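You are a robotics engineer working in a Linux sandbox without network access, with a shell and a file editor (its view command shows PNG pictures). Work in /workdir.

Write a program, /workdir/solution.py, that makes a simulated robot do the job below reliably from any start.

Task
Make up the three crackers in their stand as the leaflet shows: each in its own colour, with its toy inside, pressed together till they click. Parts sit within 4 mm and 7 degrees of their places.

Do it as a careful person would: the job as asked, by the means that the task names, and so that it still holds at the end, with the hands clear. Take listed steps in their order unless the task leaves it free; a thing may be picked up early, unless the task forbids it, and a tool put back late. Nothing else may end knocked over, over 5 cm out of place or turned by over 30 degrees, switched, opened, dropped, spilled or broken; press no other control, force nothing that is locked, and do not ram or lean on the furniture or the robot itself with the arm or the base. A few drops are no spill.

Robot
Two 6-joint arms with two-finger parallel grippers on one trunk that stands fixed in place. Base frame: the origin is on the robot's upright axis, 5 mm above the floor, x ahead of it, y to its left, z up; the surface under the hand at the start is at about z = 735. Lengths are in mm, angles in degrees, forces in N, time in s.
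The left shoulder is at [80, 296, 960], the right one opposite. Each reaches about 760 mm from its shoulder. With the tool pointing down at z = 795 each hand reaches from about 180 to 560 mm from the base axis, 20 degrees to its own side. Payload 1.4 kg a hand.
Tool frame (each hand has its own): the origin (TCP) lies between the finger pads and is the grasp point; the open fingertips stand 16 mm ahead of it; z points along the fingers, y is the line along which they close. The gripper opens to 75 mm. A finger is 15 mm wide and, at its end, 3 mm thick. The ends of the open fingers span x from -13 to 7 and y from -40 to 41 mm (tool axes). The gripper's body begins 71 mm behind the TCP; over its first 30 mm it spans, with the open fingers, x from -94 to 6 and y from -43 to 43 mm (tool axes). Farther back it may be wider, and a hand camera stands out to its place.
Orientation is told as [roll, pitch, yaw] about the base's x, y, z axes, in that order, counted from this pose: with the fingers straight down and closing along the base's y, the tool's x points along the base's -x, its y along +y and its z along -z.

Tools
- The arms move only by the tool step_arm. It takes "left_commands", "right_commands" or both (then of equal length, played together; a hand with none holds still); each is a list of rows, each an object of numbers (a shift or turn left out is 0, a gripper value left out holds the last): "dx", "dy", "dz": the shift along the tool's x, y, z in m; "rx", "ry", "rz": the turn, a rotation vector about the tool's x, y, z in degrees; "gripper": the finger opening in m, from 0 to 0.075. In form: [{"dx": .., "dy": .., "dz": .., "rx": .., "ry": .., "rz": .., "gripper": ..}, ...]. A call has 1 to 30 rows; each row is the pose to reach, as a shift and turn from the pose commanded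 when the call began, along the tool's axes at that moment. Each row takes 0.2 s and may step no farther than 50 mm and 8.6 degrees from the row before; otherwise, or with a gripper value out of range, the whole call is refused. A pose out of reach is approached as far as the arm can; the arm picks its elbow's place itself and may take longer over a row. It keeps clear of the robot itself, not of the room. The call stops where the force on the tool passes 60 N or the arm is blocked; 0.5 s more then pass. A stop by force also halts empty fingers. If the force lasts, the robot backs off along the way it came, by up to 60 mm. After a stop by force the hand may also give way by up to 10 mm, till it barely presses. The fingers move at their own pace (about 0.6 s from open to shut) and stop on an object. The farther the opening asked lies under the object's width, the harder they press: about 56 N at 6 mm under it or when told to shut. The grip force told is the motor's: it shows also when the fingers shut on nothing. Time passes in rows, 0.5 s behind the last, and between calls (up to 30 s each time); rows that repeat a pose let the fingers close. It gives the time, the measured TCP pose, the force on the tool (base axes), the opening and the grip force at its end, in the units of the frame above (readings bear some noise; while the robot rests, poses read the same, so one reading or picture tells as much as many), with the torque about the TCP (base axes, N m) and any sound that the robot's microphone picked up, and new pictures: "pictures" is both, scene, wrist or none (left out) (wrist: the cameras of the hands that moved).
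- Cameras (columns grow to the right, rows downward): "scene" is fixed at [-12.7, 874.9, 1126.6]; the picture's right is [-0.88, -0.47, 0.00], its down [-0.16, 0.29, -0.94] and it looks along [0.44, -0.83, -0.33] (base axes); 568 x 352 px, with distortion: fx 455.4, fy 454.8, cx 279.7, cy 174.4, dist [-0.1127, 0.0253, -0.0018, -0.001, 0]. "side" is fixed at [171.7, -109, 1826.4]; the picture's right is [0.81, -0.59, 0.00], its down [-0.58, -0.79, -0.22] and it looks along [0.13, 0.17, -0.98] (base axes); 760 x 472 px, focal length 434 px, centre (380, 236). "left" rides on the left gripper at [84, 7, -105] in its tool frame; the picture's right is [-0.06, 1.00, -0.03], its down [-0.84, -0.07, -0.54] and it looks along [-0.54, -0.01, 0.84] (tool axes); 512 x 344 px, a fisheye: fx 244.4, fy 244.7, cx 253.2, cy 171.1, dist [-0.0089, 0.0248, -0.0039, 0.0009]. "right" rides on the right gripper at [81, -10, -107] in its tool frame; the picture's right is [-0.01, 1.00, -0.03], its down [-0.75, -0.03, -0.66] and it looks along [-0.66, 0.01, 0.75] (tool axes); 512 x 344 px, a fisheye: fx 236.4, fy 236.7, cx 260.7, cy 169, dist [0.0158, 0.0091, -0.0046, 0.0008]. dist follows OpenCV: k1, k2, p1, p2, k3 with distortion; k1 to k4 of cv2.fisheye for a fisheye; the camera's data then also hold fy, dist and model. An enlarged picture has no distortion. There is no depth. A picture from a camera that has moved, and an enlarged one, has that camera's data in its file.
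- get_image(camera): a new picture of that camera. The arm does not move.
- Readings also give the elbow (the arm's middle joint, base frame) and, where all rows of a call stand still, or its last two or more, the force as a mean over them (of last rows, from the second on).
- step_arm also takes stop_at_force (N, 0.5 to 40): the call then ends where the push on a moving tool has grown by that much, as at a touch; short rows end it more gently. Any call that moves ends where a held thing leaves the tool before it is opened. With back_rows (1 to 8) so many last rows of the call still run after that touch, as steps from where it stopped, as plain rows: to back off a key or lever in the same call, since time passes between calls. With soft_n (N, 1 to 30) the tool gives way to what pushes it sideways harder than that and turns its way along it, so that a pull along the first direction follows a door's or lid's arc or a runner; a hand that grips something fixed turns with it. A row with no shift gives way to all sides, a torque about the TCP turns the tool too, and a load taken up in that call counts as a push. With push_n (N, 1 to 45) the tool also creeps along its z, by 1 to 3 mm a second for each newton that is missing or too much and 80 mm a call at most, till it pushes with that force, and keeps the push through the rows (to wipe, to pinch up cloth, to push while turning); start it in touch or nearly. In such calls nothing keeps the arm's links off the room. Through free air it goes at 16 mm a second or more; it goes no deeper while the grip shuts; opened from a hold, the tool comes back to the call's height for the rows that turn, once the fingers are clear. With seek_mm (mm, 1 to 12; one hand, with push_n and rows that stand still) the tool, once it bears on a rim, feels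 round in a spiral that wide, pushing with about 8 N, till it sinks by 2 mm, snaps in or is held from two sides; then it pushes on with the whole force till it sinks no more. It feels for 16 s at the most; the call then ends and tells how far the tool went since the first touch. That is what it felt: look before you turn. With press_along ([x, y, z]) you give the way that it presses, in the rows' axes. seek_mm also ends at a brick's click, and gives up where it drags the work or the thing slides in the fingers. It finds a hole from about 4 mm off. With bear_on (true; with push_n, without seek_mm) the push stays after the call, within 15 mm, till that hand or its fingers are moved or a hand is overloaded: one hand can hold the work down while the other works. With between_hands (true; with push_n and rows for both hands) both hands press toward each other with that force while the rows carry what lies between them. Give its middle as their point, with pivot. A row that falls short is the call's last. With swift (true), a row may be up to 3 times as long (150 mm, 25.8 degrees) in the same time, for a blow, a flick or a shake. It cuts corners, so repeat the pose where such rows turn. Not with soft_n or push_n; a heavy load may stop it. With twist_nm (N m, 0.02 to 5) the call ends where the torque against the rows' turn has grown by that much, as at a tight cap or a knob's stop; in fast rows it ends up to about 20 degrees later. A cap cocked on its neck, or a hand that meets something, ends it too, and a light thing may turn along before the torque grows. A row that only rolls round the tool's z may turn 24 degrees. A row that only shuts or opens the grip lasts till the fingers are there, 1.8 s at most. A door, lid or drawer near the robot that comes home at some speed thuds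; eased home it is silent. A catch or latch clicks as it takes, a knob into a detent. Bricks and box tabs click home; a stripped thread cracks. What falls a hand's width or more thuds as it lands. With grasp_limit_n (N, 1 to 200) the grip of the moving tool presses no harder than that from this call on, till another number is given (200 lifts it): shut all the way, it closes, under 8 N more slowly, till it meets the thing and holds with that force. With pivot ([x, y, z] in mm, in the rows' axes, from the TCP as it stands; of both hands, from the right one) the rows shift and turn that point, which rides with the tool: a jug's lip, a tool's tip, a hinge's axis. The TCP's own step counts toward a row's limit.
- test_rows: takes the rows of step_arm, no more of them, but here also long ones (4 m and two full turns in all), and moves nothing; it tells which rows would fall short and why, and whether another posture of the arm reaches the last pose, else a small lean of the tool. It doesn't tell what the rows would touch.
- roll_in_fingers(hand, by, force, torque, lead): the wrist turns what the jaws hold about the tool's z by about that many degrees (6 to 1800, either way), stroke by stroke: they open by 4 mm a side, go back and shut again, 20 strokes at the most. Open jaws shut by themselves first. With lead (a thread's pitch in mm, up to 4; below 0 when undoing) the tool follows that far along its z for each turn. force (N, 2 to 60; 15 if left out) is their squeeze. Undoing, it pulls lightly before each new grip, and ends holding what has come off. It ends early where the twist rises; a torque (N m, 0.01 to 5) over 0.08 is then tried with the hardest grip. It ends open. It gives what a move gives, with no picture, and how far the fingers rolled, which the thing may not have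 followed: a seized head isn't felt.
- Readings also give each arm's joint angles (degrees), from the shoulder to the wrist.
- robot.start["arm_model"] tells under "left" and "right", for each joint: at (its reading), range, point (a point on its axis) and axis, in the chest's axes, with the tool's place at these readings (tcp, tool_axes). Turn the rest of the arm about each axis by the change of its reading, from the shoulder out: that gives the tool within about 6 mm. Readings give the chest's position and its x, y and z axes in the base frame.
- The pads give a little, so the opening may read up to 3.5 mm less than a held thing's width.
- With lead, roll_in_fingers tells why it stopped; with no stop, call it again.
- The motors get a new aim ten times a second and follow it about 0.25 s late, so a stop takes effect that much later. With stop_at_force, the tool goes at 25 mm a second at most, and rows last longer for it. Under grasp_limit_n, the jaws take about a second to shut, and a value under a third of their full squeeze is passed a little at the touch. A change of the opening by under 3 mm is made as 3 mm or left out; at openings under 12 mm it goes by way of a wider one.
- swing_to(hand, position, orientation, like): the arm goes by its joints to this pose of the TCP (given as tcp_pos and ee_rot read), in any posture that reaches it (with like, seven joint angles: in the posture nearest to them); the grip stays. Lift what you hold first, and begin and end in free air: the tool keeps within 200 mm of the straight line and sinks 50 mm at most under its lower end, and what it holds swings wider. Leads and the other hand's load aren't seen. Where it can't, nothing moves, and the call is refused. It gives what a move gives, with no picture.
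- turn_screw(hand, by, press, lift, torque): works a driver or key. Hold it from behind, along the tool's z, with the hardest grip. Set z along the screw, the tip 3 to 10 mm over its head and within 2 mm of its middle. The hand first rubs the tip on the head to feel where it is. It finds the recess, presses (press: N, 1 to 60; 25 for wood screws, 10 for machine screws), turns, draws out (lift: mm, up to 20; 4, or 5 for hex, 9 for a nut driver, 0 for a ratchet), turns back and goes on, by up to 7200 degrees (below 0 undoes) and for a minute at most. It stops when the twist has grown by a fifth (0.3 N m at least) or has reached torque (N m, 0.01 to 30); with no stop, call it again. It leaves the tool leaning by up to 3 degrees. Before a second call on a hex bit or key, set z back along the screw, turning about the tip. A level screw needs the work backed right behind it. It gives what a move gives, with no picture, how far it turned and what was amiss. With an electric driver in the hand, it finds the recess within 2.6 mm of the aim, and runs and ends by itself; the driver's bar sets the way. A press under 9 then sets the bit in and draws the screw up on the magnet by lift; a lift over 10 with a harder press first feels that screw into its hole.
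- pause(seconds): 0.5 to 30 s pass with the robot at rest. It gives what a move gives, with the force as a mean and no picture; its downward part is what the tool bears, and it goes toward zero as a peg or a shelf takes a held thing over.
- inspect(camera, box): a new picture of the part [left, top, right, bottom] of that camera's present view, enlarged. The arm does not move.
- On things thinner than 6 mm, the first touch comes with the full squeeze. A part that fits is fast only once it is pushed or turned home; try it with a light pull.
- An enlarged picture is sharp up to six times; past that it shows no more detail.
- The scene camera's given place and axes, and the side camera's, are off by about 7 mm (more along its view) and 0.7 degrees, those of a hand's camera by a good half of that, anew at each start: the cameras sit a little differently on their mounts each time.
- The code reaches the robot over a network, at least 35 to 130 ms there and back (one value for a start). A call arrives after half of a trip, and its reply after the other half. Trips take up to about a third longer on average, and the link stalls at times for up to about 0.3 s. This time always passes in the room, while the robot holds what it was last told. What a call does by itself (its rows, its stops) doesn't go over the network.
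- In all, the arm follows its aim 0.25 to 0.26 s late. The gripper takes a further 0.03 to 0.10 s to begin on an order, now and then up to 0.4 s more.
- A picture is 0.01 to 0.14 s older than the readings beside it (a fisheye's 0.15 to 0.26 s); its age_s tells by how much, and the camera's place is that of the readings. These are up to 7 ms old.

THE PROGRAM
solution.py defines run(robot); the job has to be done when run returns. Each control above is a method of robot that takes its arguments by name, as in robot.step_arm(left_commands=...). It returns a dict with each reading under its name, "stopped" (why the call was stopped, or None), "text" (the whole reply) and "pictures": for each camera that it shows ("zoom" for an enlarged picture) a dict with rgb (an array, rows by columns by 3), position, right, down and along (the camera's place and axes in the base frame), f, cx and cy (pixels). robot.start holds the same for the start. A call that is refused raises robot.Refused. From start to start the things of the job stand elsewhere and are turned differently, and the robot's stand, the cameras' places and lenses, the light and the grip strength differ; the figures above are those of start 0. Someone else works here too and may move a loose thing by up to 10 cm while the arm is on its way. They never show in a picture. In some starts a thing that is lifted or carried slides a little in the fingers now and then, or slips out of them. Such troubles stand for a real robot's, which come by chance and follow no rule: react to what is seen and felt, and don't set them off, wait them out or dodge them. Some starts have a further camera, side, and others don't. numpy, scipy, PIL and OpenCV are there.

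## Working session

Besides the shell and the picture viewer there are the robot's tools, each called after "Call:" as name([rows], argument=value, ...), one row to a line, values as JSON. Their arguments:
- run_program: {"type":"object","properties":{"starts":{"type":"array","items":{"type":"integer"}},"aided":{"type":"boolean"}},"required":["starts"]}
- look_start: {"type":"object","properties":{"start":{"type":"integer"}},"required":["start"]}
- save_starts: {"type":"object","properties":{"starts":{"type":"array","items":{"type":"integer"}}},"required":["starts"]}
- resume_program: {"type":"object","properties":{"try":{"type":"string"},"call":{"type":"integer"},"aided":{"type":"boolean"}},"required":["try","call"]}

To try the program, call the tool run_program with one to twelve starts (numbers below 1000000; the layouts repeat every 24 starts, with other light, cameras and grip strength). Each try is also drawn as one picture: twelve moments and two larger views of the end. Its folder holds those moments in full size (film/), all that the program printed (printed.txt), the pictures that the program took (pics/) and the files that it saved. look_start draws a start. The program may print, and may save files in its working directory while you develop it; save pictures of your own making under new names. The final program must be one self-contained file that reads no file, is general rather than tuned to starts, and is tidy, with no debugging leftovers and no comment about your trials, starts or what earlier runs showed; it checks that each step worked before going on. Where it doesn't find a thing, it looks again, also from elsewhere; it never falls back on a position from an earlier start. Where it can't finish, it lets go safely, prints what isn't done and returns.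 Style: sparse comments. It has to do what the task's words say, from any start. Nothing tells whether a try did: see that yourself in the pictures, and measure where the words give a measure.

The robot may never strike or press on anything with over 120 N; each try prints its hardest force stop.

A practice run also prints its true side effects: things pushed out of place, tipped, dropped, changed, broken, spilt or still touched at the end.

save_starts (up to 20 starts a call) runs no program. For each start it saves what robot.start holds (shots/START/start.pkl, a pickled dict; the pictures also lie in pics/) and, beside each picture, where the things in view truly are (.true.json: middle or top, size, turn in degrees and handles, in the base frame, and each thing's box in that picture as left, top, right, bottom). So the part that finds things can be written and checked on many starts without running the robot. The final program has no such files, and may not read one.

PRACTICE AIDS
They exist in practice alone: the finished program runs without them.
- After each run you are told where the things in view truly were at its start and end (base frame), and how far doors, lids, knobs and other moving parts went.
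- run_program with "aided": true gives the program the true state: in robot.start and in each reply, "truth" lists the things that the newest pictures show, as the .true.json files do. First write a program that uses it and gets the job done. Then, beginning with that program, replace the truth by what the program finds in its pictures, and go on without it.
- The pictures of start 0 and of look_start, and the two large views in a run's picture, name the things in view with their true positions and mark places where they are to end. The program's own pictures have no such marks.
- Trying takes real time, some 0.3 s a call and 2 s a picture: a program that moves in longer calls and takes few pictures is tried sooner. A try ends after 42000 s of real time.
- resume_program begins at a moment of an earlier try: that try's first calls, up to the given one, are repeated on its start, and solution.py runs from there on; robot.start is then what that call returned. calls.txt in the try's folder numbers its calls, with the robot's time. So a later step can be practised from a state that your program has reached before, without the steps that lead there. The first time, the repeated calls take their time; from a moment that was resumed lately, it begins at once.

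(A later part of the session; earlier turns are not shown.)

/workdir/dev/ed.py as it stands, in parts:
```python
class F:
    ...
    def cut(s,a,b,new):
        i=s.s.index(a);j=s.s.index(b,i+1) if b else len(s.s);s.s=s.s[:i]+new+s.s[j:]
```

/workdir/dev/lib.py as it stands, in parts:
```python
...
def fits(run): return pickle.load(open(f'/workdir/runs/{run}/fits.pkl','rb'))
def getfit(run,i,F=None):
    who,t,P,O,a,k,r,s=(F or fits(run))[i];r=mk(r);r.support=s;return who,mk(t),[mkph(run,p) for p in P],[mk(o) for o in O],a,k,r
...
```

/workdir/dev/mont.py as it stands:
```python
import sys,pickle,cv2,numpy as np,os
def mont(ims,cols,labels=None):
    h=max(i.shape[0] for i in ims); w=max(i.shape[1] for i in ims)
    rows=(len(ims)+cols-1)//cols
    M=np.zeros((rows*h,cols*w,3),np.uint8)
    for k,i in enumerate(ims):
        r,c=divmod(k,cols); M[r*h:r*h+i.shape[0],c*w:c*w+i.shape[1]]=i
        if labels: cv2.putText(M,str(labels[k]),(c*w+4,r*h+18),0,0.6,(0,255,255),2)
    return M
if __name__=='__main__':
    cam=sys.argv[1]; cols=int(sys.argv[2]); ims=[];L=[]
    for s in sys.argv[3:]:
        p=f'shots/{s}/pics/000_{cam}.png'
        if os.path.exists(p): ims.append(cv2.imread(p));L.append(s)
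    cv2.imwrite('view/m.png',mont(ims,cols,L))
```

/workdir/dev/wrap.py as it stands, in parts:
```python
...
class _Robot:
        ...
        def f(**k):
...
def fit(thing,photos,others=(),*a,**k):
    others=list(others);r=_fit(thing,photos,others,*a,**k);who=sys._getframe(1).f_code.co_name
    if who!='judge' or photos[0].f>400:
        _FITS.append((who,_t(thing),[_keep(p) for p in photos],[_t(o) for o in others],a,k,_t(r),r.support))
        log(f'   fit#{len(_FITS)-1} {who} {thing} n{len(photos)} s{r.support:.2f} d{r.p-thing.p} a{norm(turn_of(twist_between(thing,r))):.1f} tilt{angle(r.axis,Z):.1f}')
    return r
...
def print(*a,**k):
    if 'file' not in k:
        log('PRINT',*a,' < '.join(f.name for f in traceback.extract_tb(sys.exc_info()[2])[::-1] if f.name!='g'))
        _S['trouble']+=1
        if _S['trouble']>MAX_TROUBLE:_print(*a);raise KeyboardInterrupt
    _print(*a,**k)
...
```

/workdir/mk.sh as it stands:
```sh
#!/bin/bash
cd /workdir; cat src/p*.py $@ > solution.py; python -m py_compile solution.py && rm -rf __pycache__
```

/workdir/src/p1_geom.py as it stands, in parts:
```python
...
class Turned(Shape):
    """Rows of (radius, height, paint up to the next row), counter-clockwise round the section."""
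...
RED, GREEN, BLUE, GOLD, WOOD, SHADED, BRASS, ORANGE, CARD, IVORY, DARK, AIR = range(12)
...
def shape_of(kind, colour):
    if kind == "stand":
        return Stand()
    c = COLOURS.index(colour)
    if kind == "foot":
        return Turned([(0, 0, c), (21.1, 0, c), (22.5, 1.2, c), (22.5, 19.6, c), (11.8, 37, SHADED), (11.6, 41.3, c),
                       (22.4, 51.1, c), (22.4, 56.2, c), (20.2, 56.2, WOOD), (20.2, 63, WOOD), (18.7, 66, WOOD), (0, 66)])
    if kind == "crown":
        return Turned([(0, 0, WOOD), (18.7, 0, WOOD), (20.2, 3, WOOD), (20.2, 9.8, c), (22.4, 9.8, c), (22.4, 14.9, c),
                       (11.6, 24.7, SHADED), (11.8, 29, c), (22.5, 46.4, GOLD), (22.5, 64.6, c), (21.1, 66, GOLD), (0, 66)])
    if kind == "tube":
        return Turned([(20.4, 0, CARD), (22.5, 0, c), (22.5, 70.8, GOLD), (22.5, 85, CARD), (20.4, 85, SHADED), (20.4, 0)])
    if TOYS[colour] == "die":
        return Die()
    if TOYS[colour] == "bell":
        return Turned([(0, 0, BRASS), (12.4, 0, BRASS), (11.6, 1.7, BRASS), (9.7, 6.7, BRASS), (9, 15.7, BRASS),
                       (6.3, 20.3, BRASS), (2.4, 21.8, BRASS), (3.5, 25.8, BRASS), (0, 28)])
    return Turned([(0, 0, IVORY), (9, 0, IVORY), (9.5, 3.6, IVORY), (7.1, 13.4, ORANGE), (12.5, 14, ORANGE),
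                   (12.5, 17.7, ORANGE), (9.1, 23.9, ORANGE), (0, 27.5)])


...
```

```bash
cd /workdir && cat src/p7_plan.py; cat dev/wrap.py dev/mock.py dev/lib.py dev/ed.py dev/vf.py
```

```text
# ---------------------------------------------------------------- choosing grasps

# heights above a part's underside at which it can be gripped, with their cost
GRIP_HEIGHTS = {"foot": {54: 0, 11: 2}, "tube": {68: 0, 52: .3, 36: 1, 20: 2}, "crown": {56: 0, 12: 3},
                "die": {12: 0}, "bell": {13: 0}, "toadstool": {15.5: 0}}
BACK_OFF = 55
HOVER = {"foot": 45, "toy": 40, "tube": 60, "crown": 40}
PUSH = {"foot": 0, "toy": 0, "tube": 25, "crown": 25}


def grips(thing):
    """Tool poses on an upright thing, in its axes, and their cost."""
    toy = thing.kind == "toy"
    heights = GRIP_HEIGHTS[str(thing) if toy else thing.kind]
    depths = {9: 0} if toy else {1: 0, 8: 1.5}
    sides = np.arange(0, 360, 90) if str(thing) == "die" else [0]
    height, depth, lean, side = lattice(list(heights), list(depths), np.arange(-180, 180, 10), sides).T
    R = spin(Z, side) @ spin(Y, -lean) @ DOWN
    p = Z * (height[:, None] - thing.shape.height / 2) * thing.size - apply(R, np.c_[depth / 3 - 3, 0 * depth, depth])
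    return R, p, np.array([heights[h] + depths[d] for h, d in zip(height, depth)])


def turns_of(thing):
    """The orientations in which the thing looks the same."""
    if str(thing) == "die":
        return thing.R[None]
    return thing.R @ spin(Z, heading(thing.R[2]) + np.arange(0, 360, 10))


class Options:
    """For each grip, the cheapest way for an arm to have it on a thing at rest, and to come and go."""

    def __init__(self, room, arm, thing, grip_R, grip_p, wanted=None, push=0., rise=40):
        self.arm, self.thing = arm, thing
        turns, things = turns_of(thing), room.others(thing) + [thing]
        R, p = turns @ grip_R[:, None], thing.p + apply(turns, grip_p[:, None])
        joints = np.array([arm.solve(R, p + shift) for shift in (0, Z * rise, *(-R[..., 2] * d for d in (18, 36, BACK_OFF)))])
        leeway = arm.leeway(joints).min(0)
        if wanted is not None:
            leeway[~wanted] = -1
        k = np.nonzero(leeway > 3)
        cost, opening = np.full(leeway.shape, np.inf), np.zeros(leeway.shape)
        strain = jacobian(arm.hand, joints[0][k], thing.p)[..., 2] * -push * np.degrees(1) / STIFFNESS
        leeway[k] = np.minimum(leeway[k], arm.leeway(joints[0][k] + strain))
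        cost[k] = 12 / np.maximum(leeway[k], 1) + (angle(R[k][..., 2], -Z) / 60) ** 2 + (norm(strain[:, 3:]) / 20) ** 2
        k = np.nonzero(leeway > 3)
        clear = room.gap(arm, joints[0][k], 2 * thing.radius + 6, things) > 1
        k, gaps = (k[0][clear], k[1][clear]), np.zeros(leeway.shape)
        for width in 2 * thing.radius + np.array([7, 11, 18]):
            gap = room.gap(arm, joints[[0, 2, 3, 4]][:, k[0], k[1]], width, things).min(0)
            gap = np.minimum(gap, room.gap(arm, joints[1][k], 2 * thing.radius, things[:-1])) + width / 1000
            opening[k], gaps[k] = np.where(gap > gaps[k], width, opening[k]), np.maximum(gap, gaps[k])
        cost = np.where(gaps > 1.2, cost + 15 / np.maximum(gaps, 1), np.inf)
        best = np.arange(len(cost)), cost.argmin(1)
        self.cost, self.R, self.p, self.opening, self.gap = cost[best], R[best], p[best], opening[best], gaps[best]


def base_key(kind, colour):
    return STAND if kind == "foot" else ("tube" if kind == "crown" else "foot", colour)


def seat(room, kind, colour):
    """Where a part belongs, from the part that it rests on."""
    part, base = Thing(kind, colour, room.size), room.things[base_key(kind, colour)]
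    if kind == "foot":
        point = [(COLOURS.index(colour) - 1) * Stand.PITCH, Stand.SOCKET_Y, 10 - Stand.SOCKET_DEPTH]
    else:
        point = Z * (base.shape.height / 2 - (0 if kind == "toy" else PLUG))
    return part.at(spin(Z, heading(room.things[STAND].R[:, 0])), base.world(point) + Z * part.height / 2)


def seat_options(room, arm, goal, grip_R, grip_p, wanted=None):
    return Options(room, arm, goal, grip_R, grip_p, wanted, PUSH[goal.kind], HOVER[goal.kind])


def rests(room, thing, lying, count=8):
    """Poses in which the thing could be set down on free parts of the mat."""
    points = TABLE[::2, ::2].reshape(-1, 3) + Z * (room.floor + 15)
    points = points[room.off_mat(points) < -thing.reach - 12 * lying]
    space = room.clearance(room.arms[0], np.c_[points, np.zeros(len(points))][:, None], [], ground=False)
    space = np.min([space, *(other.bulk(points) - 15 * (other.key == STAND) for other in room.others(thing))], 0)
    poses = []
    for _ in range(count):
        if space.max() > (thing.reach if lying else thing.radius) + 8:
            spot = points[space.argmax()]
            space[norm(points - spot) < 70] = 0
            for yaw in np.arange(0, 360, 60 if lying else 120 if str(thing) == "die" else 360) + room.rng.uniform(0, 60):
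                poses.append(thing.at(spin(Z, yaw) @ spin(X, thing.lying * lying), spot))
                poses[-1].p[2] = room.floor + poses[-1].stature
    return poses


class Plan:
    """The cheapest grip and arm that serve both to take a thing and to put it somewhere."""

    def __init__(self, takes, puts, grip_cost):
        costs = np.array([take.cost + put.cost + grip_cost for take, put in zip(takes, puts)])
        i, k = np.unravel_index(costs.argmin(), costs.shape)
        self.cost, self.arm, self.thing, self.goal, self.final = costs[i, k], takes[i].arm, takes[i].thing, puts[i].thing, True
        self.R, self.p, self.opening = takes[i].R[k], takes[i].p[k], takes[i].opening[k]


def cheapest(plans):
    return min(plans, key=lambda plan: plan.cost)


def plan_for(room, thing, goal):
    """Take the thing straight to its goal or, where that is awkward, to a rest for a new grip."""
    grip_R, grip_p, cost = grips(thing)
    cost = cost + room.rng.random(len(cost)) * room.mishaps[thing.key]
    takes = [Options(room, arm, thing, grip_R, grip_p) for arm in room.arms]
    puts = [seat_options(room, arm, goal, grip_R, grip_p) for arm in room.arms]
    best = Plan(takes, puts, cost)
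    for lying, bearable in (False, 16), (True, 40):
        if best.cost > bearable + 10 * room.detours[thing.key]:
            for rest in rests(room, thing, lying, 4 if lying else 8):
                between = [Options(room, take.arm, rest, grip_R, grip_p, np.minimum(take.cost, put.cost) < 30)
                           for take, put in zip(takes, puts)]
                plan = Plan(takes, between, cost)
                plan.cost += min(Plan(between, puts, cost).cost, 60) + 3 + 10 * room.detours[thing.key]
                plan.final = False
                best = cheapest([best, plan])
    return best


# ---------------------------------------------------------------- dev wrapper
import time,pickle,sys,traceback
np.set_printoptions(precision=1,suppress=True,linewidth=200)
_S=dict(n=0,calls=0,t=0,ph=0,T={},job=None,trouble=0)
_LOG=open('log.txt','w')
def log(*a): print(f"[{_S['calls']} {_S['t']:.0f}s]",*a,file=_LOG,flush=True)
def tname(kind,c): return 'cracker stand' if kind=='stand' else {'red':'wooden die','green':'little brass bell','blue':'toy toadstool'}[c] if kind=='toy' else f'{c} cracker {kind}'
class _Robot:
    def __init__(s,r): s.r=r;s.start=r.start;s.Refused=r.Refused
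    def __getattr__(s,n):
        def f(**k):
            _S['calls']+=1
            try:o=getattr(s.r,n)(**k)
            except s.Refused as e:log('REFUSED',n,e);raise
            _S['t']=o.get('t',_S['t'])
            for t in o.get('truth') or []:_S['T'][t['name']]=t
            if o.get('stopped'):log('STOPPED',o['stopped'])
            for l in o['text'].split('\n'):
                if any(w in l for w in('click','thud','sound','crack ','heard')):log('SOUND',l[:150])
            return o
        return f
def _overlay(ph,things,others):
    im=ph.rgb[:,:,::-1].copy()
    for t in things:
        P,_,d,w=find_edges(t,ph,1,[o for o in others if o.key!=t.key])
        for u,k in zip(ph.project(P)[0],((w>.2)&(abs(d)<.45)).any(1)): cv2.circle(im,tuple(np.round(u).astype(int).tolist()),2,(255,255,0) if k else (255,0,255),-1)
    return im
def _keep(ph):
    if not hasattr(ph,'id'):
        _S['ph']+=1;ph.id=_S['ph'];cv2.imwrite(f'p{ph.id:03d}.png',np.dstack([ph.rgb[:,:,::-1],ph.free*np.uint8(55)+np.uint8(200)]))
    return dict(id=ph.id,f=ph.f,centre=ph.centre,R=ph.R,p=ph.p.copy(),white=ph.white,balls=ph.balls)
def _t(t): return (t.kind,t.colour,t.size,t.R,t.p.copy())
_FITS=[]
_fit=fit
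def fit(thing,photos,others=(),*a,**k):
    others=list(others);r=_fit(thing,photos,others,*a,**k);who=sys._getframe(1).f_code.co_name
    if who!='judge' or photos[0].f>400:
        _FITS.append((who,_t(thing),[_keep(p) for p in photos],[_t(o) for o in others],a,k,_t(r),r.support))
        log(f'   fit#{len(_FITS)-1} {who} {thing} n{len(photos)} s{r.support:.2f} d{r.p-thing.p} a{norm(turn_of(twist_between(thing,r))):.1f} tilt{angle(r.axis,Z):.1f}')
    return r
def _true(key):
    T=_S['T'];b=('stand','') if key[0]=='foot' else ('tube' if key[0]=='crown' else 'foot',key[1])
    if tname(*key) in T and tname(*b) in T:
        t,u=T[tname(*key)],T[tname(*b)];d=np.array(t['centre'])-u['centre'];s=_S['job'].room.size
        if key[0]=='foot':d=d-spin(Z,u['yaw'])@[(COLOURS.index(key[1])-1)*88*s,6*s,0]
        d[2]-=s*{'foot':31,'toy':33+shape_of(*key).height/2,'tube':65.7,'crown':65.7}[key[0]];return f"TRUE {d} tilt {t['tilt']} base {u['centre']} {u['tilt']}"
    return ''
def _wrap(cls,name,before=None,after=None):
    f=getattr(cls,name)
    def g(s,*a,**k):
        if before:before(s,*a,**k)
        r=f(s,*a,**k)
        if after:after(s,r,*a,**k)
        return r
    setattr(cls,name,g)
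def _dump():
    pickle.dump(_FITS,open('fits.pkl','wb'))
def _state(s,photos=()):
    r=s.room;_S['n']+=1
    pickle.dump(dict(things=[_t(t) for t in r.things.values()],room={k:v for k,v in vars(r).items() if k not in('arms','things')},done=set(s.done),photos=[_keep(p) for p in photos],
        arms=[{k:(_t(v) if k=='held' and v else v) for k,v in vars(a).items() if k not in('robot','reply','lens')} for a in s.arms]),open(f'state{_S["n"]:02d}.pkl','wb'));_dump();return f'state{_S["n"]}'
def _things(s,*a,**k): log('THINGS',' | '.join(f'{t} {t.p.round()} t{angle(t.axis,Z):.0f} m{t.merit:.2f}' for t in s.room.things.values() if t.key not in s.done),'size %.3f floor %.1f'%(s.room.size,s.room.floor),'done',len(s.done))
_wrap(Job,'search',lambda s,p,*a,**k:log('SEARCH',_state(s,p)),_things)
_wrap(Job,'step',lambda s:log('STEP',_state(s)))
_wrap(Job,'grasp',lambda s,p:log('== GRASP',p.thing,p.arm.hand,'cost %.1f'%p.cost,'final',p.final,'lean %.0f'%angle(p.R[:,2],-Z),'open %.0f'%p.opening),lambda s,r,p:log('  grasped',r,'gap',p.arm.gap,'of %.1f'%(2*p.thing.radius),p.arm.force))
_wrap(Job,'sight',None,lambda s,r,arm,w,*a:log('  sight',np.array(offset(arm.load,r)),arm.load.p-r.p,_true(r.key),'lean %.0f'%angle(arm.pose[0][:,2],-Z),'watch',w and np.array([norm(v:=w.camera(w.joints)[1]-r.p),90-angle(v,Z),(heading(v)-heading(arm.camera(arm.joints)[1]-r.p))%180]).round()))
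_wrap(Job,'lower',None,lambda s,r,arm,g,h,*a,**k:log('  lower %.1f'%h,np.array(offset(arm.load,g)),'F',arm.force))
_wrap(Arm,'press',None,lambda s,r,R,p,pt,F,**k:log('  press %.0f'%F,s.pose[1]-p,'tilt %.1f'%norm(turn_of(s.pose[0]@R.T)),'F',s.force,'gap',s.gap,s.reply[s.hand+'_gripper_force']))
_wrap(Job,'check',None,lambda s,r,arm,w,g,*a:log('  CHECK',g,g.key in s.done,'clicked',arm.clicked,_true(g.key)))
_wrap(Job,'set_down',lambda s,arm,rest=None:log('  SET DOWN',rest and rest.p,_state(s)))
_wrap(Job,'tamp',lambda s,t:log('== TAMP',t))
_wrap(Job,'compare',None,lambda s,r,*a:sys._getframe(2).f_code.co_name=='check' and log('  final',np.array(offset(*r))))
_print=print
def print(*a,**k):
    if 'file' not in k:
        log('PRINT',*a,' < '.join(f.name for f in traceback.extract_tb(sys.exc_info()[2])[::-1] if f.name!='g'))
        _S['trouble']+=1
        if _S['trouble']>MAX_TROUBLE:_print(*a);raise KeyboardInterrupt
    _print(*a,**k)
_run=run
MAX_TROUBLE=3
def run(robot):
    t0=time.time();_wrap(Job,'__init__',None,lambda s,*a:_S.update(job=s))
    try:_run(_Robot(robot))
    except BaseException:log(traceback.format_exc());_print(traceback.format_exc()[-80:])
    _dump();log('END real %.0f cpu %.0f'%(time.time()-t0,time.process_time()))
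import lib
from lib import *
import tr,traceback,collections
from t_plan import wedge
class Mock:
    class Refused(Exception):pass
    def __init__(s,n):
        s.start=tr.start(n);s.d={k:v for k,v in s.start.items() if k!='pictures'};s.d['stopped']=None;s.n=0;s.ph=0;s.t=0
        s.P={h:(Rotation.from_euler('xyz',s.d[h+'_ee_rot'],degrees=True).as_matrix()@DOWN,np.array(s.d[h+'_tcp_pos'])) for h in SIDE}
    def swing_to(s,**k):return dict(s.d)
    def step_arm(s,**k):
        s.n+=1;h='left' if 'left_commands' in k else 'right';rows=k[h+'_commands'];r=rows[-1];R,p=s.P[h];s.t+=.6+.2*len(rows)
        R,p=s.P[h]=R@turn([r['rx'],r['ry'],r['rz']]),p+R@[r['dx'],r['dy'],r['dz']]*1000;a=joints_for(h,R,p);g=SIDE[h]
        s.d.update({h+'_tcp_pos':p,h+'_ee_rot':Rotation.from_matrix(R@DOWN).as_euler('xyz',degrees=True),h+'_joint angles':[g*a[0],a[1],0,a[2],a[3],90+g*a[4],g*a[5]],'text':''})
        if 'gripper' in r:s.d[h+'_finger_gap']=r['gripper']*1000 or (44 if k.get('grasp_limit_n',0)>SQUEEZE['toy'] else 20)
        return dict(s.d)
    def inspect(s,**k):
        s.ph+=1;return {'pictures':{'zoom':dict(rgb=np.zeros((32,32,3),np.uint8),f=20,cx=16,cy=16,right=X,down=Y,along=Z,position=X)}}
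def ffit(t,*a,**k):t=t.at(t.R,t.p);t.support=t.merit=.9;return t
lib.fit=lib.judge=ffit;lib.FRICTION*=.01
def press(s,*a,**k):s.clicked=True
Arm.press=press
def truth(n):
    if n==12:return cached(36)[3]
    return tr.truth(n)
def setup(n):
    T=truth(n);rb=Mock(n if n!=12 else 0);job=Job(rb);room=job.room;b=T['cracker board']
    room.floor=b['foot_top_z'][1];room.mat=spin(Z,b['yaw'])[:2,:2],np.array(b['centre'][:2]),np.array(b['size'][:2])/2
    room.leaflets=[wedge(T['cracker leaflet'],room.floor)] if 'cracker leaflet' in T else []
    for k in KEYS:
        t=tthings(T,*k)[int(os.environ.get('FLIP',0))*-1];room.add(t);room.size=t.size
    return rb,job
if __name__=='__main__':
  for n in map(int,sys.argv[1:]):
    rb,job=setup(n);t0=time.time();out=[]
    G=job.grasp;S=job.sight
    def grasp(p):out.append(f'{p.thing.kind[:2]}{p.cost:.0f}'+'*'*(not p.final));return G(p)
    def sight(a,w,*x):
        if not w:out[-1]+='!'
        return S(a,w,*x)
    job.grasp=grasp;job.sight=sight
    sg=min(job.room.clearance(a,placed(hand_balls(a,75),*a.forward(np.linspace(u,v,12)))).min() for a in job.arms[:0] for u,v in zip(mirrored(a,SURVEY),mirrored(a,SURVEY)[1:])) if 0 else 0
    try:
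        for _ in range(24):
            if len(job.done)<12:job.step();job.park(*job.arms)
    except Exception as e:out.append(traceback.format_exc()[-500:] if not isinstance(e,Trouble) else str(e)+str([f.name for f in traceback.extract_tb(e.__traceback__)][1:]))
    print(n,len(job.done),'cpu %.0f calls %d t %.0f'%(time.time()-t0,rb.n,rb.t),' '.join(out),flush=True)
import os;os.environ["OPENBLAS_NUM_THREADS"]="1"
import glob,sys,pickle,os,time
for _f in sorted(glob.glob('/workdir/src/p*.py')): exec(compile(open(_f).read(),_f,'exec'))
from mont import mont
np.set_printoptions(precision=2,suppress=True,linewidth=170)
def draw(ph,things,span=None,others=()):
    im=np.clip((ph.rgb/ph.white*.72)**.8*255,0,255).astype(np.uint8)[:,:,::-1].copy()
    im[~ph.free]=im[~ph.free]//2+[60,0,60]
    for t in things:
        P,N,d,w=find_edges(t,ph,span or 1,[o for o in others if o is not t])
        for u,k in zip(ph.project(P)[0],((w>.2)&(abs(d)<.45*(span or 1))).any(1)): cv2.circle(im,tuple(np.round(u).astype(int).tolist()),2,(255,255,0) if k else (255,0,255),-1)
    return im
def show(ims,cols,sc=1,labels=None,name='m'):
    if sc!=1: ims=[cv2.resize(i,None,fx=sc,fy=sc,interpolation=cv2.INTER_AREA) for i in ims]
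    cv2.imwrite(f'/workdir/view/{name}.png',mont(ims,cols,labels))
class Replay:
    def __init__(s,run): s.L=pickle.load(open(f'/workdir/runs/{run}/log.pkl','rb'));s.start=s.L[0][2]
    def inspect(s,**k): return s.cur
def replay(run):
    rb=Replay(run);arms=[Arm(rb,h) for h in SIDE];P=[];T={}
    for n,k,o in rb.L:
        for t in o.get('truth') or []:T.setdefault(t['name'],t)
        if 'left_tcp_pos' in o:
            for a in arms:a.read(o)
        if n=='inspect' and k['camera'] in SIDE:
            rb.cur=o;ph=arms[k['camera']=='right'].photo(k['box']);ph.box=k['box'];P.append(ph)
    return arms,P,T
S6=[0,1,2,3,5,6,7,8,9,10,11,36]
def tname(kind,c): return 'cracker stand' if kind=='stand' else {'red':'wooden die','green':'little brass bell','blue':'toy toadstool'}[c] if kind=='toy' else f'{c} cracker {kind}'
KEYS=[('stand','')]+[(k,c) for k in('foot','toy','tube','crown') for c in COLOURS]
def tthings(T,k,c):
    t=T.get(tname(k,c));s=T['cracker stand']['size'][0]/260
    return [] if t is None else [Thing(k,c,s,spin(Z,t['yaw'])@spin(X,g*t['tilt']),np.array(t['centre'],float)) for g in((1,-1) if t['tilt'] else (1,))]
def cached(s):
    arms,P,T,pts=pickle.load(open(f'/tmp/c{s}.pkl','rb'));R,t=pickle.load(open(f'/tmp/al{s}.pkl','rb'));W=[p for p in P if p.box==WIDE_VIEW]
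    for a in arms:a.white=find_white([p for p in W if p.arm is a])
    for p in P:p.white=p.arm.white
    true=lambda k:[x.at(R.T@x.R,(x.p-t)@R) for x in tthings(T,*k)]
    return arms,P,W,T,pts,true
def crop(ph,p,r,n=96,img=None):
    u,d=ph.project(p);h=r*ph.f/d
    im=np.clip((ph.rgb/ph.white*.72)**.8*255,0,255).astype(np.uint8)[:,:,::-1] if img is None else img
    return cv2.warpAffine(im,np.array([[2*h/n,0,u[0]-h],[0,2*h/n,u[1]-h]]),(n,n),flags=cv2.INTER_CUBIC|cv2.WARP_INVERSE_MAP)
def mk(t): return Thing(*t)
def mkph(run,d):
    im=cv2.imread(f'/workdir/runs/{run}/p{d["id"]:03d}.png',-1);p=Photo.__new__(Photo);p.rgb=im[:,:,2::-1].copy();p.free=im[:,:,3]>230;p.__dict__.update(d);return p
def fits(run): return pickle.load(open(f'/workdir/runs/{run}/fits.pkl','rb'))
def getfit(run,i,F=None):
    who,t,P,O,a,k,r,s=(F or fits(run))[i];r=mk(r);r.support=s;return who,mk(t),[mkph(run,p) for p in P],[mk(o) for o in O],a,k,r
def state(run,n):
    d=pickle.load(open(f'/workdir/runs/{run}/state{n:02d}.pkl','rb'));arms=[]
    for v in d['arms']:a=Arm.__new__(Arm);a.__dict__.update(v);a.held=a.held and mk(a.held);arms.append(a)
    room=Room(arms);room.__dict__.update(d['room']);[room.add(mk(t)) for t in d['things']];job=Job.__new__(Job);job.arms,job.room,job.done=arms,room,d['done']
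    return job,[mkph(run,p) for p in d['photos']]
class F:
    def __init__(s,n):
        import glob;s.f=glob.glob(f'/workdir/src/p{n}_*.py')[0] if isinstance(n,int) else '/workdir/'+n;s.s=open(s.f).read()
    def __enter__(s):return s
    def __exit__(s,e,*a):
        if not e:open(s.f,'w').write(s.s)
    def r(s,a,b):
        assert a in s.s,a;s.s=s.s.replace(a,b)
    def cut(s,a,b,new):
        i=s.s.index(a);j=s.s.index(b,i+1) if b else len(s.s);s.s=s.s[:i]+new+s.s[j:]
from lib import *
run=sys.argv[1];ims=[];L=[];sc=float(os.environ.get('SC',.6))
for i in sys.argv[2:]:
    if '_' in i:run=i;continue
    who,t,P,O,a,k,r=getfit(run,int(i))
    for p in P:ims.append(draw(p,[r],None,O));L.append(f'{i} {who} {r.support:.2f}')
show(ims,int(1300/512/sc),sc,L)
```

```bash
cd /workdir && cat src/p8_job.py
```

```text
# ---------------------------------------------------------------- the job

# postures of the left arm; the right one mirrors them
SURVEY = np.array([[26, 23, 81, 82, 33, -77], [-23, 0, 83, 84, -17, -64], [-42, 3, 123, 77, -31, 28], [-17, 31, 76, 83, -27, 64],
                   [-16, -11, 86, 83, -4, 32], [3, -18, 129, 47, 30, 67], [41, 21, 68, 77, 26, 73]], float)
PARK = np.array([55, -15, 100, 70, 0, 0.])
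SQUEEZE = {"foot": 25, "toy": 14, "tube": 25, "crown": 30}
IN_HAND = (8, 1, 8, 1, 12, 1)
AT_REST = (12, 12, 1.5, 4, 4, 20)
SPANS = (10, 5, 2.5, 1.5)
FINGERTIP = np.array([1.5, 0, 16])
HARDEST_PUSH = 48


def mirrored(arm, q):
    return q * np.where([1, 0, 0, 0, 1, 1], -SIDE[arm.hand], 1)


def twist_between(a, b):
    """The least turn that sets thing a like thing b."""
    return b.R @ a.R.T if isinstance(a.shape, Block) else align(a.axis, b.axis)


def underside(thing):
    return thing.p - thing.axis * thing.height / 2


def offset(thing, goal):
    """How far the thing's underside is beside and above its place, and its tilt."""
    shift = underside(thing) - underside(goal)
    return norm(shift[:2]), shift[2], angle(thing.axis, goal.axis)


def seated(thing, goal):
    beside, above, tilt = offset(thing, goal)
    return beside < 3 and abs(above) < 3 and tilt < 6


class Job:
    def __init__(self, robot):
        self.robot, self.arms = robot, [Arm(robot, hand) for hand in SIDE]
        self.room, self.done = Room(self.arms), set()

    # ---- moving about

    def travel(self, arm, joints, opening=None):
        arm.follow(self.room.route(arm, joints, opening or arm.gap), opening=opening, pace=.6 if arm.held else 1)

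    def park(self, *arms):
        for arm in sorted(arms, key=lambda arm: self.room.gap(arm, arm.joints, arm.gap)):
            if abs(arm.joints - mirrored(arm, PARK)).max() > 10:
                self.travel(arm, mirrored(arm, PARK), None if arm.held else 75)

    def partner(self, arm):
        return self.arms[arm is self.arms[0]]

    def back_off(self, arm):
        """Draw the open hand away along the clearest of a few lines."""
        (R, p), shares = arm.pose, np.linspace(.15, 1, 6)[:, None]
        ways = unit(np.array([-R[:, 2], Z - 2 * R[:, 2], Z - R[:, 2], Z, Z - R[:, 0], Z + R[:, 0]])) * BACK_OFF
        joints = arm.solve(R, p + shares * ways[:, None])
        gaps = np.where(arm.leeway(joints) > 0, self.room.gap(arm, np.nan_to_num(joints), arm.gap), -99)
        best = (np.minimum(gaps, 3).sum(1) - np.arange(len(ways))).argmax()
        reachable = joints[best][np.logical_and.accumulate(gaps[best] > -99)]
        if len(reachable):
            arm.follow(reachable)

    # ---- looking

    def first_survey(self):
        room, photos = self.room, []
        for arm in self.arms:
            arm.take_up()
        for shift in np.array([[0] * 6, [6, -4, -3, -5, 0, 12], [-5, -6, 0, -8, 0, -12]]):
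            for q, arm in itertools.product(SURVEY + shift, self.arms):
                arm.follow(mirrored(arm, q), opening=75)
                photos.append(arm.photo())
            with contextlib.suppress(Trouble):
                points = calibrate(self.arms, photos)
                room.leaflets = find_leaflets(points, room.floor)
                find(room, [STAND], photos)
            if STAND in room.things:
                break
        else:
            raise Trouble("the stand is nowhere to be seen")
        stand = room.things[STAND]
        room.size, room.floor = stand.size, stand.p[2] - stand.height / 2
        room.mat, room.leaflets = find_mat(room, photos), find_leaflets(points, room.floor)
        self.search(photos)

    def survey(self, thorough):
        """Look over the whole table again, from further places if thorough, and find what is no longer where it was."""
        room, photos = self.room, []
        for arm in self.arms:
            postures = list(mirrored(arm, SURVEY))
            for x, y in lattice([280, 560], [80, 330, 580]) if thorough else ():
                place = np.array([x, -SIDE[arm.hand] * y, room.floor + 20])
                with contextlib.suppress(Trouble):
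                    postures.append(room.viewpoint(arm, [Thing("toy", "red", 1, np.eye(3), place)], 80))
            for q in postures:
                with contextlib.suppress(Trouble):
                    if room.gap(arm, q, 75) > 25:
                        self.travel(arm, q, 75)
                        photos.append(arm.photo())
            self.park(arm)
        for known in [thing for key, thing in room.things.items() if key not in self.done]:
            seen = room.add(judge(known, photos, room.others(known)))
            if seen.merit < .15 or norm(seen.p - known.p) > 6:
                del room.things[known.key]
        for key in self.done:
            room.things.pop(key, None)
        if STAND not in room.things:
            find(room, [STAND], photos)
        if STAND not in room.things:
            raise Trouble("the stand is nowhere to be seen")
        for key in PARTS:
            if key in self.done:
                room.add(seat(room, *key))
        for key in PARTS:
            if key in self.done or key not in room.things:
                self.recheck(key, photos)
        self.search(photos, 7 if thorough else 4)

    def recheck(self, key, photos):
        """Look for a part at its seat. It stays done only if it still sits right."""
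        room, seen = self.room, None
        room.things.pop(key, None)
        if key[0] == "foot" or base_key(*key) in self.done:
            goal = seat(room, *key)
            if key[0] == "toy" and key in self.done and self.covered(goal, photos):
                seen = goal
            else:
                seen = judge(goal, photos, room.others(goal))
                if seen.merit < .25 or not seated(seen, goal):
                    seen = self.examine(goal) if key in self.done or seen.merit > .1 else None
        if not (seen and seated(room.add(seen), goal)):
            self.done.discard(key)

    def covered(self, toy, photos):
        tube = seat(self.room, "tube", toy.colour)
        return judge(tube, photos, self.room.others(tube)).merit > .15

    def search(self, photos, count=4):
        """Find the missing parts, and whatever else lies about."""
        room = self.room
        find(room, [key for key in PARTS if key not in room.things and key[0] != "toy"], photos, count)
        for colour in COLOURS:
            if ("toy", colour) not in room.things:
                self.find_toy(Thing("toy", colour, room.size), photos, count)
        self.park(*self.arms)
        room.clutter = find_clutter(room, photos)

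    def find_toy(self, toy, photos, count):
        """Toys are too small to tell from afar: take a close look at the likeliest places."""
        room, visited = self.room, []
        for guess in sorted(candidates(room, toy, photos, count), key=lambda t: -t.merit * room.nearness(t.p)):
            if guess.merit > .1 and len(visited) < count - 2 and all(norm(guess.p - p) > 25 for p in visited):
                visited.append(guess.p)
                if seen := self.examine(guess):
                    room.add(seen)
                    return

    def examine(self, guess):
        """The thing's pose from close-ups of two sides, or None if it is not there."""
        room, photos, others = self.room, [], self.room.others(guess)
        for arm in sorted(self.arms, key=lambda a: norm(guess.p - shoulder(a.hand))):
            with contextlib.suppress(Trouble):
                while len(photos) < 2:
                    self.park(self.partner(arm))
                    self.travel(arm, room.viewpoint(arm, [guess], 35 + 15 * len(photos), [p.p for p in photos]), 75)
                    photos.append(arm.close_up([guess], 18))
        guesses = [guess] + (guesses_at(room, guess, guess.p, photos) if guess.kind == "toy" and photos else [])
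        seen = ranked(judge(trial, photos, others) for trial in guesses)[0]
        return seen if seen.support > (.62 if guess.kind == "toy" else .45) else None

    def compare(self, thing, photos):
        """Measure a part against the one that it goes on; each photo tells the two ways across its line of sight.
        Gives the part with its tilt corrected and its place relative to it."""
        room, goal = self.room, seat(self.room, *thing.key)
        base, others = room.things[base_key(*thing.key)], room.others(thing)
        weights, values = [np.diag([.01, .01, .03])], [[underside(goal) - underside(thing), thing.axis, 0 * Z]]
        for photo in photos:
            top = fit(thing, [photo], others, SPANS, (4, 4, 4, 2, 2, 2))
            under = fit(base, [photo], [t for t in others if t is not base] + [top], SPANS, (4, 4, 3, .3, .3, .7))
            if min(top.support, under.support) > .42:
                ray = unit(goal.p - photo.p)
                weights.append((np.eye(3) - .98 * np.outer(ray, ray)) * top.support * under.support)
                place = under.world(base.local(underside(goal)))
                values.append([place - underside(top), top.axis, place - underside(goal)])
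        if len(weights) == 1:
            raise Trouble(f"the {thing} and the {base} do not show together")
        way, axis, shift = np.linalg.solve(sum(weights), (weights @ inverse(np.array(values))).sum(0)).T
        room.add(base.at(base.R, base.p + shift * [.6, .6, 0]))
        goal.p = goal.p - underside(goal) + underside(thing) + way
        return thing.at(align(thing.axis, axis) @ thing.R, underside(thing) + unit(axis) * thing.height / 2), goal

    def joint_photos(self, arm, watcher, thing):
        goal = seat(self.room, *thing.key)
        under = goal.at(goal.R, goal.p - 12 * Z) if thing.kind == "foot" else self.room.things[base_key(*thing.key)]
        photos = [hand.close_up([thing, under], 25 if thing.kind == "foot" else 10) for hand in (arm, watcher) if hand]
        if watcher:
            photos[1].balls = placed(hand_balls(arm, arm.gap), *arm.pose)
        return photos

    def sight(self, arm, watcher):
        """Where the held part has to go, as this arm reckons."""
        photos = self.joint_photos(arm, watcher, arm.load)
        load, goal = self.compare(self.feel(arm, photos[0]), photos)
        arm.hold(load)
        return goal

    def feel(self, arm, photo):
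        """Measure where the held part sits in the fingers."""
        load, (R, p), things = arm.load, arm.pose, self.room.things.values()
        if arm.gap < 5:
            raise Trouble(f"the {load} is no longer in the fingers")
        best = fit(load, [photo], things, (12, 6, 3, 1.5), IN_HAND, R)
        for slide, tilt in lattice([0, 14], [0, -20, 20, -45, 45])[1:]:
            if best.support < .55:
                twist = spin(R[:, 1], tilt)
                trial = load.at(twist @ load.R, p + twist @ (load.p - p) - Z * slide * load.radius / 22)
                best = max(best, fit(trial, [photo], things, (12, 6, 3, 1.5), IN_HAND, R), key=lambda t: t.support + .05 * (t is best))
        if best.support < .3:
            raise Trouble(f"the {load} does not show in the fingers")
        arm.hold(best)
        return best

    # ---- handling

    def grasp(self, plan):
        """Close the fingers on the thing. False if a last look shows that the plan no longer fits it."""
        room, arm, thing = self.room, plan.arm, plan.thing
        self.travel(arm, arm.solve(plan.R, plan.p - BACK_OFF * plan.R[:, 2]), plan.opening)
        seen = fit(thing, [arm.close_up([thing])], room.others(thing), SPANS, AT_REST)
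        if seen.support < .5:
            del room.things[thing.key]
            raise Trouble(f"the {thing} is not where it was")
        twist = twist_between(thing, room.add(seen))
        if norm(seen.p - thing.p) > 7 or norm(turn_of(twist)) > 12:
            return False
        R, p = twist @ plan.R, seen.p + twist @ (plan.p - thing.p)
        if arm.leeway(arm.solve(R, p)) < 2 or thing.kind == "toy" and str(thing) != "die":
            R = plan.R
        arm.settle(R, p - 40 * R[:, 2], 1.5)
        arm.settle(R, p, 1, tries=4)
        arm.fingers(0, grasp_limit_n=SQUEEZE[thing.kind])
        if not 1.1 * thing.radius < arm.gap < 2 * thing.radius + 4:
            arm.fingers(plan.opening)
            raise Trouble(f"the fingers missed the {thing}")
        arm.hold(room.things.pop(thing.key))
        arm.held.p[1] = 0
        return True

    def lift(self, arm, height=40):
        R, p = arm.pose
        arm.line(R, p + Z * height)
        self.feel(arm, arm.close_up([arm.load]))

    def grip_options(self, arm, goal, final):
        grip = arm.held.R.T[None], -(arm.held.p @ arm.held.R)[None]
        return seat_options(self.room, arm, goal, *grip) if final else Options(self.room, arm, goal, *grip)

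    def lower(self, arm, goal, height, tolerance, tries=6):
        """Bring the held part to this height over its goal. Gives how much higher it stays."""
        held = arm.held
        R = twist_between(arm.load, goal) @ arm.pose[0]
        underside = held.p - R[2] * goal.stature
        return arm.settle(R, goal.p + Z * height - R @ held.p, tolerance, underside, tries)[2]

    def release(self, arm, thing, opening):
        arm.fingers(opening)
        arm.held = None
        self.room.add(thing)
        self.back_off(arm)

    def set_down(self, arm, rest=None):
        """Put the held thing on the mat: on this rest if the grip allows, else on any."""
        options = self.grip_options(arm, rest, False) if rest else None
        if not options or options.cost[0] > 40:
            poses = rests(self.room, arm.load, False) + rests(self.room, arm.load, True)
            options = min((self.grip_options(arm, pose, False) for pose in poses), default=None,
                          key=lambda o: o.cost[0] + angle(o.thing.axis, Z) / 10)
        if not options or np.isinf(options.cost[0]):
            raise Trouble(f"there is no place to set the {arm.held} down")
        rest = options.thing
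        self.travel(arm, arm.solve(options.R[0], options.p[0] + 40 * Z))
        self.feel(arm, arm.close_up([arm.load]))
        for height in 30, 5, 1.5, -.7:
            self.lower(arm, rest, height, 1.5, 3)
        self.release(arm, arm.load, options.opening[0])

    def post_watcher(self, arm, goal, R, p):
        """Bring the other hand's camera to see the joint from the side while the arm works at this tool pose."""
        watcher, joints = self.partner(arm), arm.solve(R, p + [Z * HOVER[goal.kind], 0 * Z, -BACK_OFF * R[:, 2]])
        body = np.vstack(np.concatenate([placed(OTHER_HAND, *arm.forward(joints)), arm_balls(arm, joints)], 1))
        hand = np.vstack([placed(hand_balls(arm, arm.gap), R, p), arm_balls(arm, joints[1])])
        joint = goal.at(goal.R, goal.p if goal.kind == "foot" else underside(goal))
        joint.key = base_key(*goal.key)
        try:
            self.travel(watcher, self.room.viewpoint(watcher, [joint], 25, [arm.camera(joints[1])[1]], hand, body), 75)
            return watcher
        except Trouble:
            self.park(watcher)

    def place(self, arm):
        """Carry the held part to its seat and put it in."""
        room, kind, key = self.room, arm.held.kind, arm.held.key
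        options = self.grip_options(arm, seat(room, *key), True)
        if options.cost[0] > 40:
            room.detours[key] += 1
            return self.set_down(arm)
        R, p, depth = options.R[0], options.p[0], {"foot": Stand.SOCKET_DEPTH, "toy": 0}.get(kind, PLUG) * room.size
        watcher = self.post_watcher(arm, options.thing, R, p)
        self.travel(arm, arm.solve(R, p + Z * HOVER[kind]))
        goal = self.sight(arm, watcher)
        self.lower(arm, goal, HOVER[kind] - 10, 1.5)
        arm.clicked = False
        for _ in range(3):
            self.lower(arm, goal, depth + 7, 1)
            goal = self.sight(arm, watcher)
            if self.insert(arm, goal, depth):
                break
        else:
            raise Trouble(f"the {goal} does not go in")
        if PUSH[kind]:
            self.press_home(arm, arm.load.p, arm.load.p[2] - goal.p[2])
        self.release(arm, goal, options.opening[0])
        self.check(arm, watcher, goal, arm.clicked or not PUSH[kind])

    def insert(self, arm, goal, depth):
        """Ease the held part down. False if it lands on the rim."""
        self.lower(arm, goal, depth + 2.5, .5, 8)
        for height in np.linspace(depth + .8, -.8, int(depth / 2) + 2):
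            behind = self.lower(arm, goal, height, .6, 3)
            if arm.clicked or behind > 3:
                return arm.clicked or height + behind < depth - 2 or goal.kind == "toy"
        return True

    def press_home(self, arm, point, way):
        """Push down harder and harder until it clicks or the hand has gone too far. Gives the force reached."""
        (R, p), force = arm.pose, 0
        while not arm.clicked and max(force, arm.force[2] - 2) < HARDEST_PUSH and p[2] - arm.pose[1][2] < way + 3 + force / 7:
            force += 3
            grip = {"opening": 0, "grasp_limit_n": max(SQUEEZE[arm.held.kind], 10 + 1.4 * force)} if arm.held else {}
            arm.press(R, p, point, force, **grip)
        for share in .6, .3, 0:
            arm.press(R, p, point, force * share)
        return force

    def tamp(self, thing):
        """Press home, with the fingertips on its top, a part that is on its way in."""
        room, goal = self.room, seat(self.room, *thing.key)
        grip_R = spin(Y, np.arange(-40, 41, 10)) @ DOWN
        choices = [seat_options(room, arm, thing, grip_R, Z * thing.height / 2 - grip_R @ FINGERTIP) for arm in self.arms]
        plan = Plan(choices, choices, 0)
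        if np.isinf(plan.cost):
            raise Trouble(f"neither hand can press the {thing}")
        arm, R = plan.arm, plan.R
        watcher = self.post_watcher(arm, goal, R, plan.p)
        self.travel(arm, arm.solve(R, plan.p + 40 * Z), 2 * thing.radius - 5 if thing.kind == "tube" else 20)
        for height in 15, 1.5:
            thing = fit(thing, [arm.close_up([thing])], room.others(thing), SPANS, AT_REST)
            if thing.support < .45:
                raise Trouble(f"the {thing} is not where it was")
            top = thing.p + thing.axis * thing.height / 2
            arm.settle(R, top + Z * height - R @ FINGERTIP, .6)
        arm.clicked = False
        force = self.press_home(arm, top, 3 + offset(room.things[thing.key], goal)[1])
        self.back_off(arm)
        self.check(arm, watcher, goal, arm.clicked or force > 40)

    def check(self, arm, watcher, thing, pressed):
        """Count a part as done if it shows in its place and has been pressed as it should."""
        seen, goal = self.compare(thing, self.joint_photos(arm, watcher, thing))
        self.room.add(seen.at(seen.R, seen.p - goal.p + seat(self.room, *thing.key).p))
        if pressed and seated(seen, goal):
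            self.done.add(thing.key)
        else:
            self.room.mishaps[thing.key] += 1

    # ---- the order of work

    def step(self):
        """Work on the easiest part of the leaflet's first unfinished step."""
        room, kind = self.room, next(key[0] for key in PARTS if key not in self.done)
        things = [thing for key, thing in room.things.items() if key[0] == kind and key not in self.done]
        if not things:
            raise Trouble(f"a {kind} is nowhere to be seen")
        for thing in things:
            beside, above, tilt = offset(thing, seat(room, *thing.key))
            if PUSH[kind] and beside < 4 and abs(above) < PLUG * room.size - 1.5 and tilt < 9:
                return self.tamp(thing)
        plan = cheapest(plan_for(room, thing, seat(room, *thing.key)) for thing in things)
        if np.isinf(plan.cost):
            raise Trouble(f"neither hand can take the {plan.thing}")
        if self.grasp(plan):
            self.lift(plan.arm)
            if plan.final:
                self.place(plan.arm)
            else:
                room.detours[plan.thing.key] += 1
                self.set_down(plan.arm, plan.goal)

    def let_go(self):
        """Set down whatever is held and bring both hands clear."""
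        for arm in self.arms:
            if arm.held and arm.gap > 5:
                with contextlib.suppress(Trouble):
                    self.lift(arm, 45)
                    self.park(self.partner(arm))
                    self.set_down(arm)
            if arm.held:
                arm.fingers(min(arm.gap + 20, 75))
                arm.held = None
            if self.room.gap(arm, arm.joints, arm.gap) < 15:
                self.back_off(arm)
        self.park(*self.arms)

    def work(self):
        self.first_survey()
        troubles = 0
        for _ in range(45):
            try:
                if troubles:
                    self.let_go()
                    self.survey(thorough=troubles > 1)
                if len(self.done) == len(PARTS):
                    return
                self.step()
                self.park(*self.arms)
                troubles = 0
            except (Trouble, self.robot.Refused) as error:
                troubles += 1
                if troubles > 5:
                    raise
                print(f"Looking again: {error}.")


def run(robot):
    job = Job(robot)
    try:
        job.work()
    except (Trouble, robot.Refused) as error:
        print(f"Giving up: {error}.")
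    with contextlib.suppress(Trouble, robot.Refused):
        job.let_go()
    left = [str(Thing(*key)) for key in PARTS if key not in job.done]
    print(f"Not in place: {', '.join(left)}." if left else "All three crackers are made up.")
```

```bash
cd /workdir/dev && ls ../runs | tail -8; ls /tmp/c*.pkl | head -3; cat > t8.py <<'E'
from lib import *
import collections
S=collections.defaultdict(list)
for run in sorted(glob.glob('/workdir/runs/011*')):
    run=run.split('/')[-1]
    F=fits(run)
    for i in range(len(F)):
        if F[i][1][0]=='foot' and F[i][7]>.4 and i%2:
            who,t,P,O,a,k,r=getfit(run,i,F)
            n=fit(t,P,O,*a,**k);S[who].append((r.support,n.support))
for w,v in S.items():print(w,len(v),np.mean(v,0),np.min(v,0))
E
python - <<'E'
from ed import *
with F(1) as f:
    f.cut('    if kind == "foot":\n        return Turned','    if kind == "tube"','''    if kind == "foot":
        return Turned([(0, 0, c), (21.1, 0, c), (22.5, 1.2, c), (22.5, 19.6, c), (10.5, 37, SHADED), (11.7, 39.1, SHADED),
                       (10.4, 41.3, c), (22.4, 51.1, c), (22.4, 56.2, c), (20.2, 56.2, WOOD), (20.2, 63, WOOD),
                       (18.7, 66, WOOD), (0, 66)])
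    if kind == "crown":
        return Turned([(0, 0, WOOD), (18.7, 0, WOOD), (20.2, 3, WOOD), (20.2, 9.8, c), (22.4, 9.8, c), (22.4, 14.9, c),
                       (10.4, 24.7, SHADED), (11.7, 26.9, SHADED), (10.5, 29, c), (22.5, 46.4, GOLD), (22.5, 64.6, c),
                       (21.1, 66, GOLD), (0, 66)])
''')
E
time python t8.py
```

```text
007_start4
008_start3
009_start3
010_start3
011_start10
011_start2
011_start3
011_start7
/tmp/c0.pkl
/tmp/c1.pkl
/tmp/c10.pkl
feel 12 [0.92 0.93] [0.84 0.83]
sight 61 [0.83 0.87] [0.48 0.49]
check 14 [0.82 0.9 ] [0.74 0.8 ]
real	0m11.213s
user	0m10.756s
sys	0m0.172s
```

```bash
cd /workdir && ./mk.sh dev/wrap.py && echo ok
```

```text
ok
```

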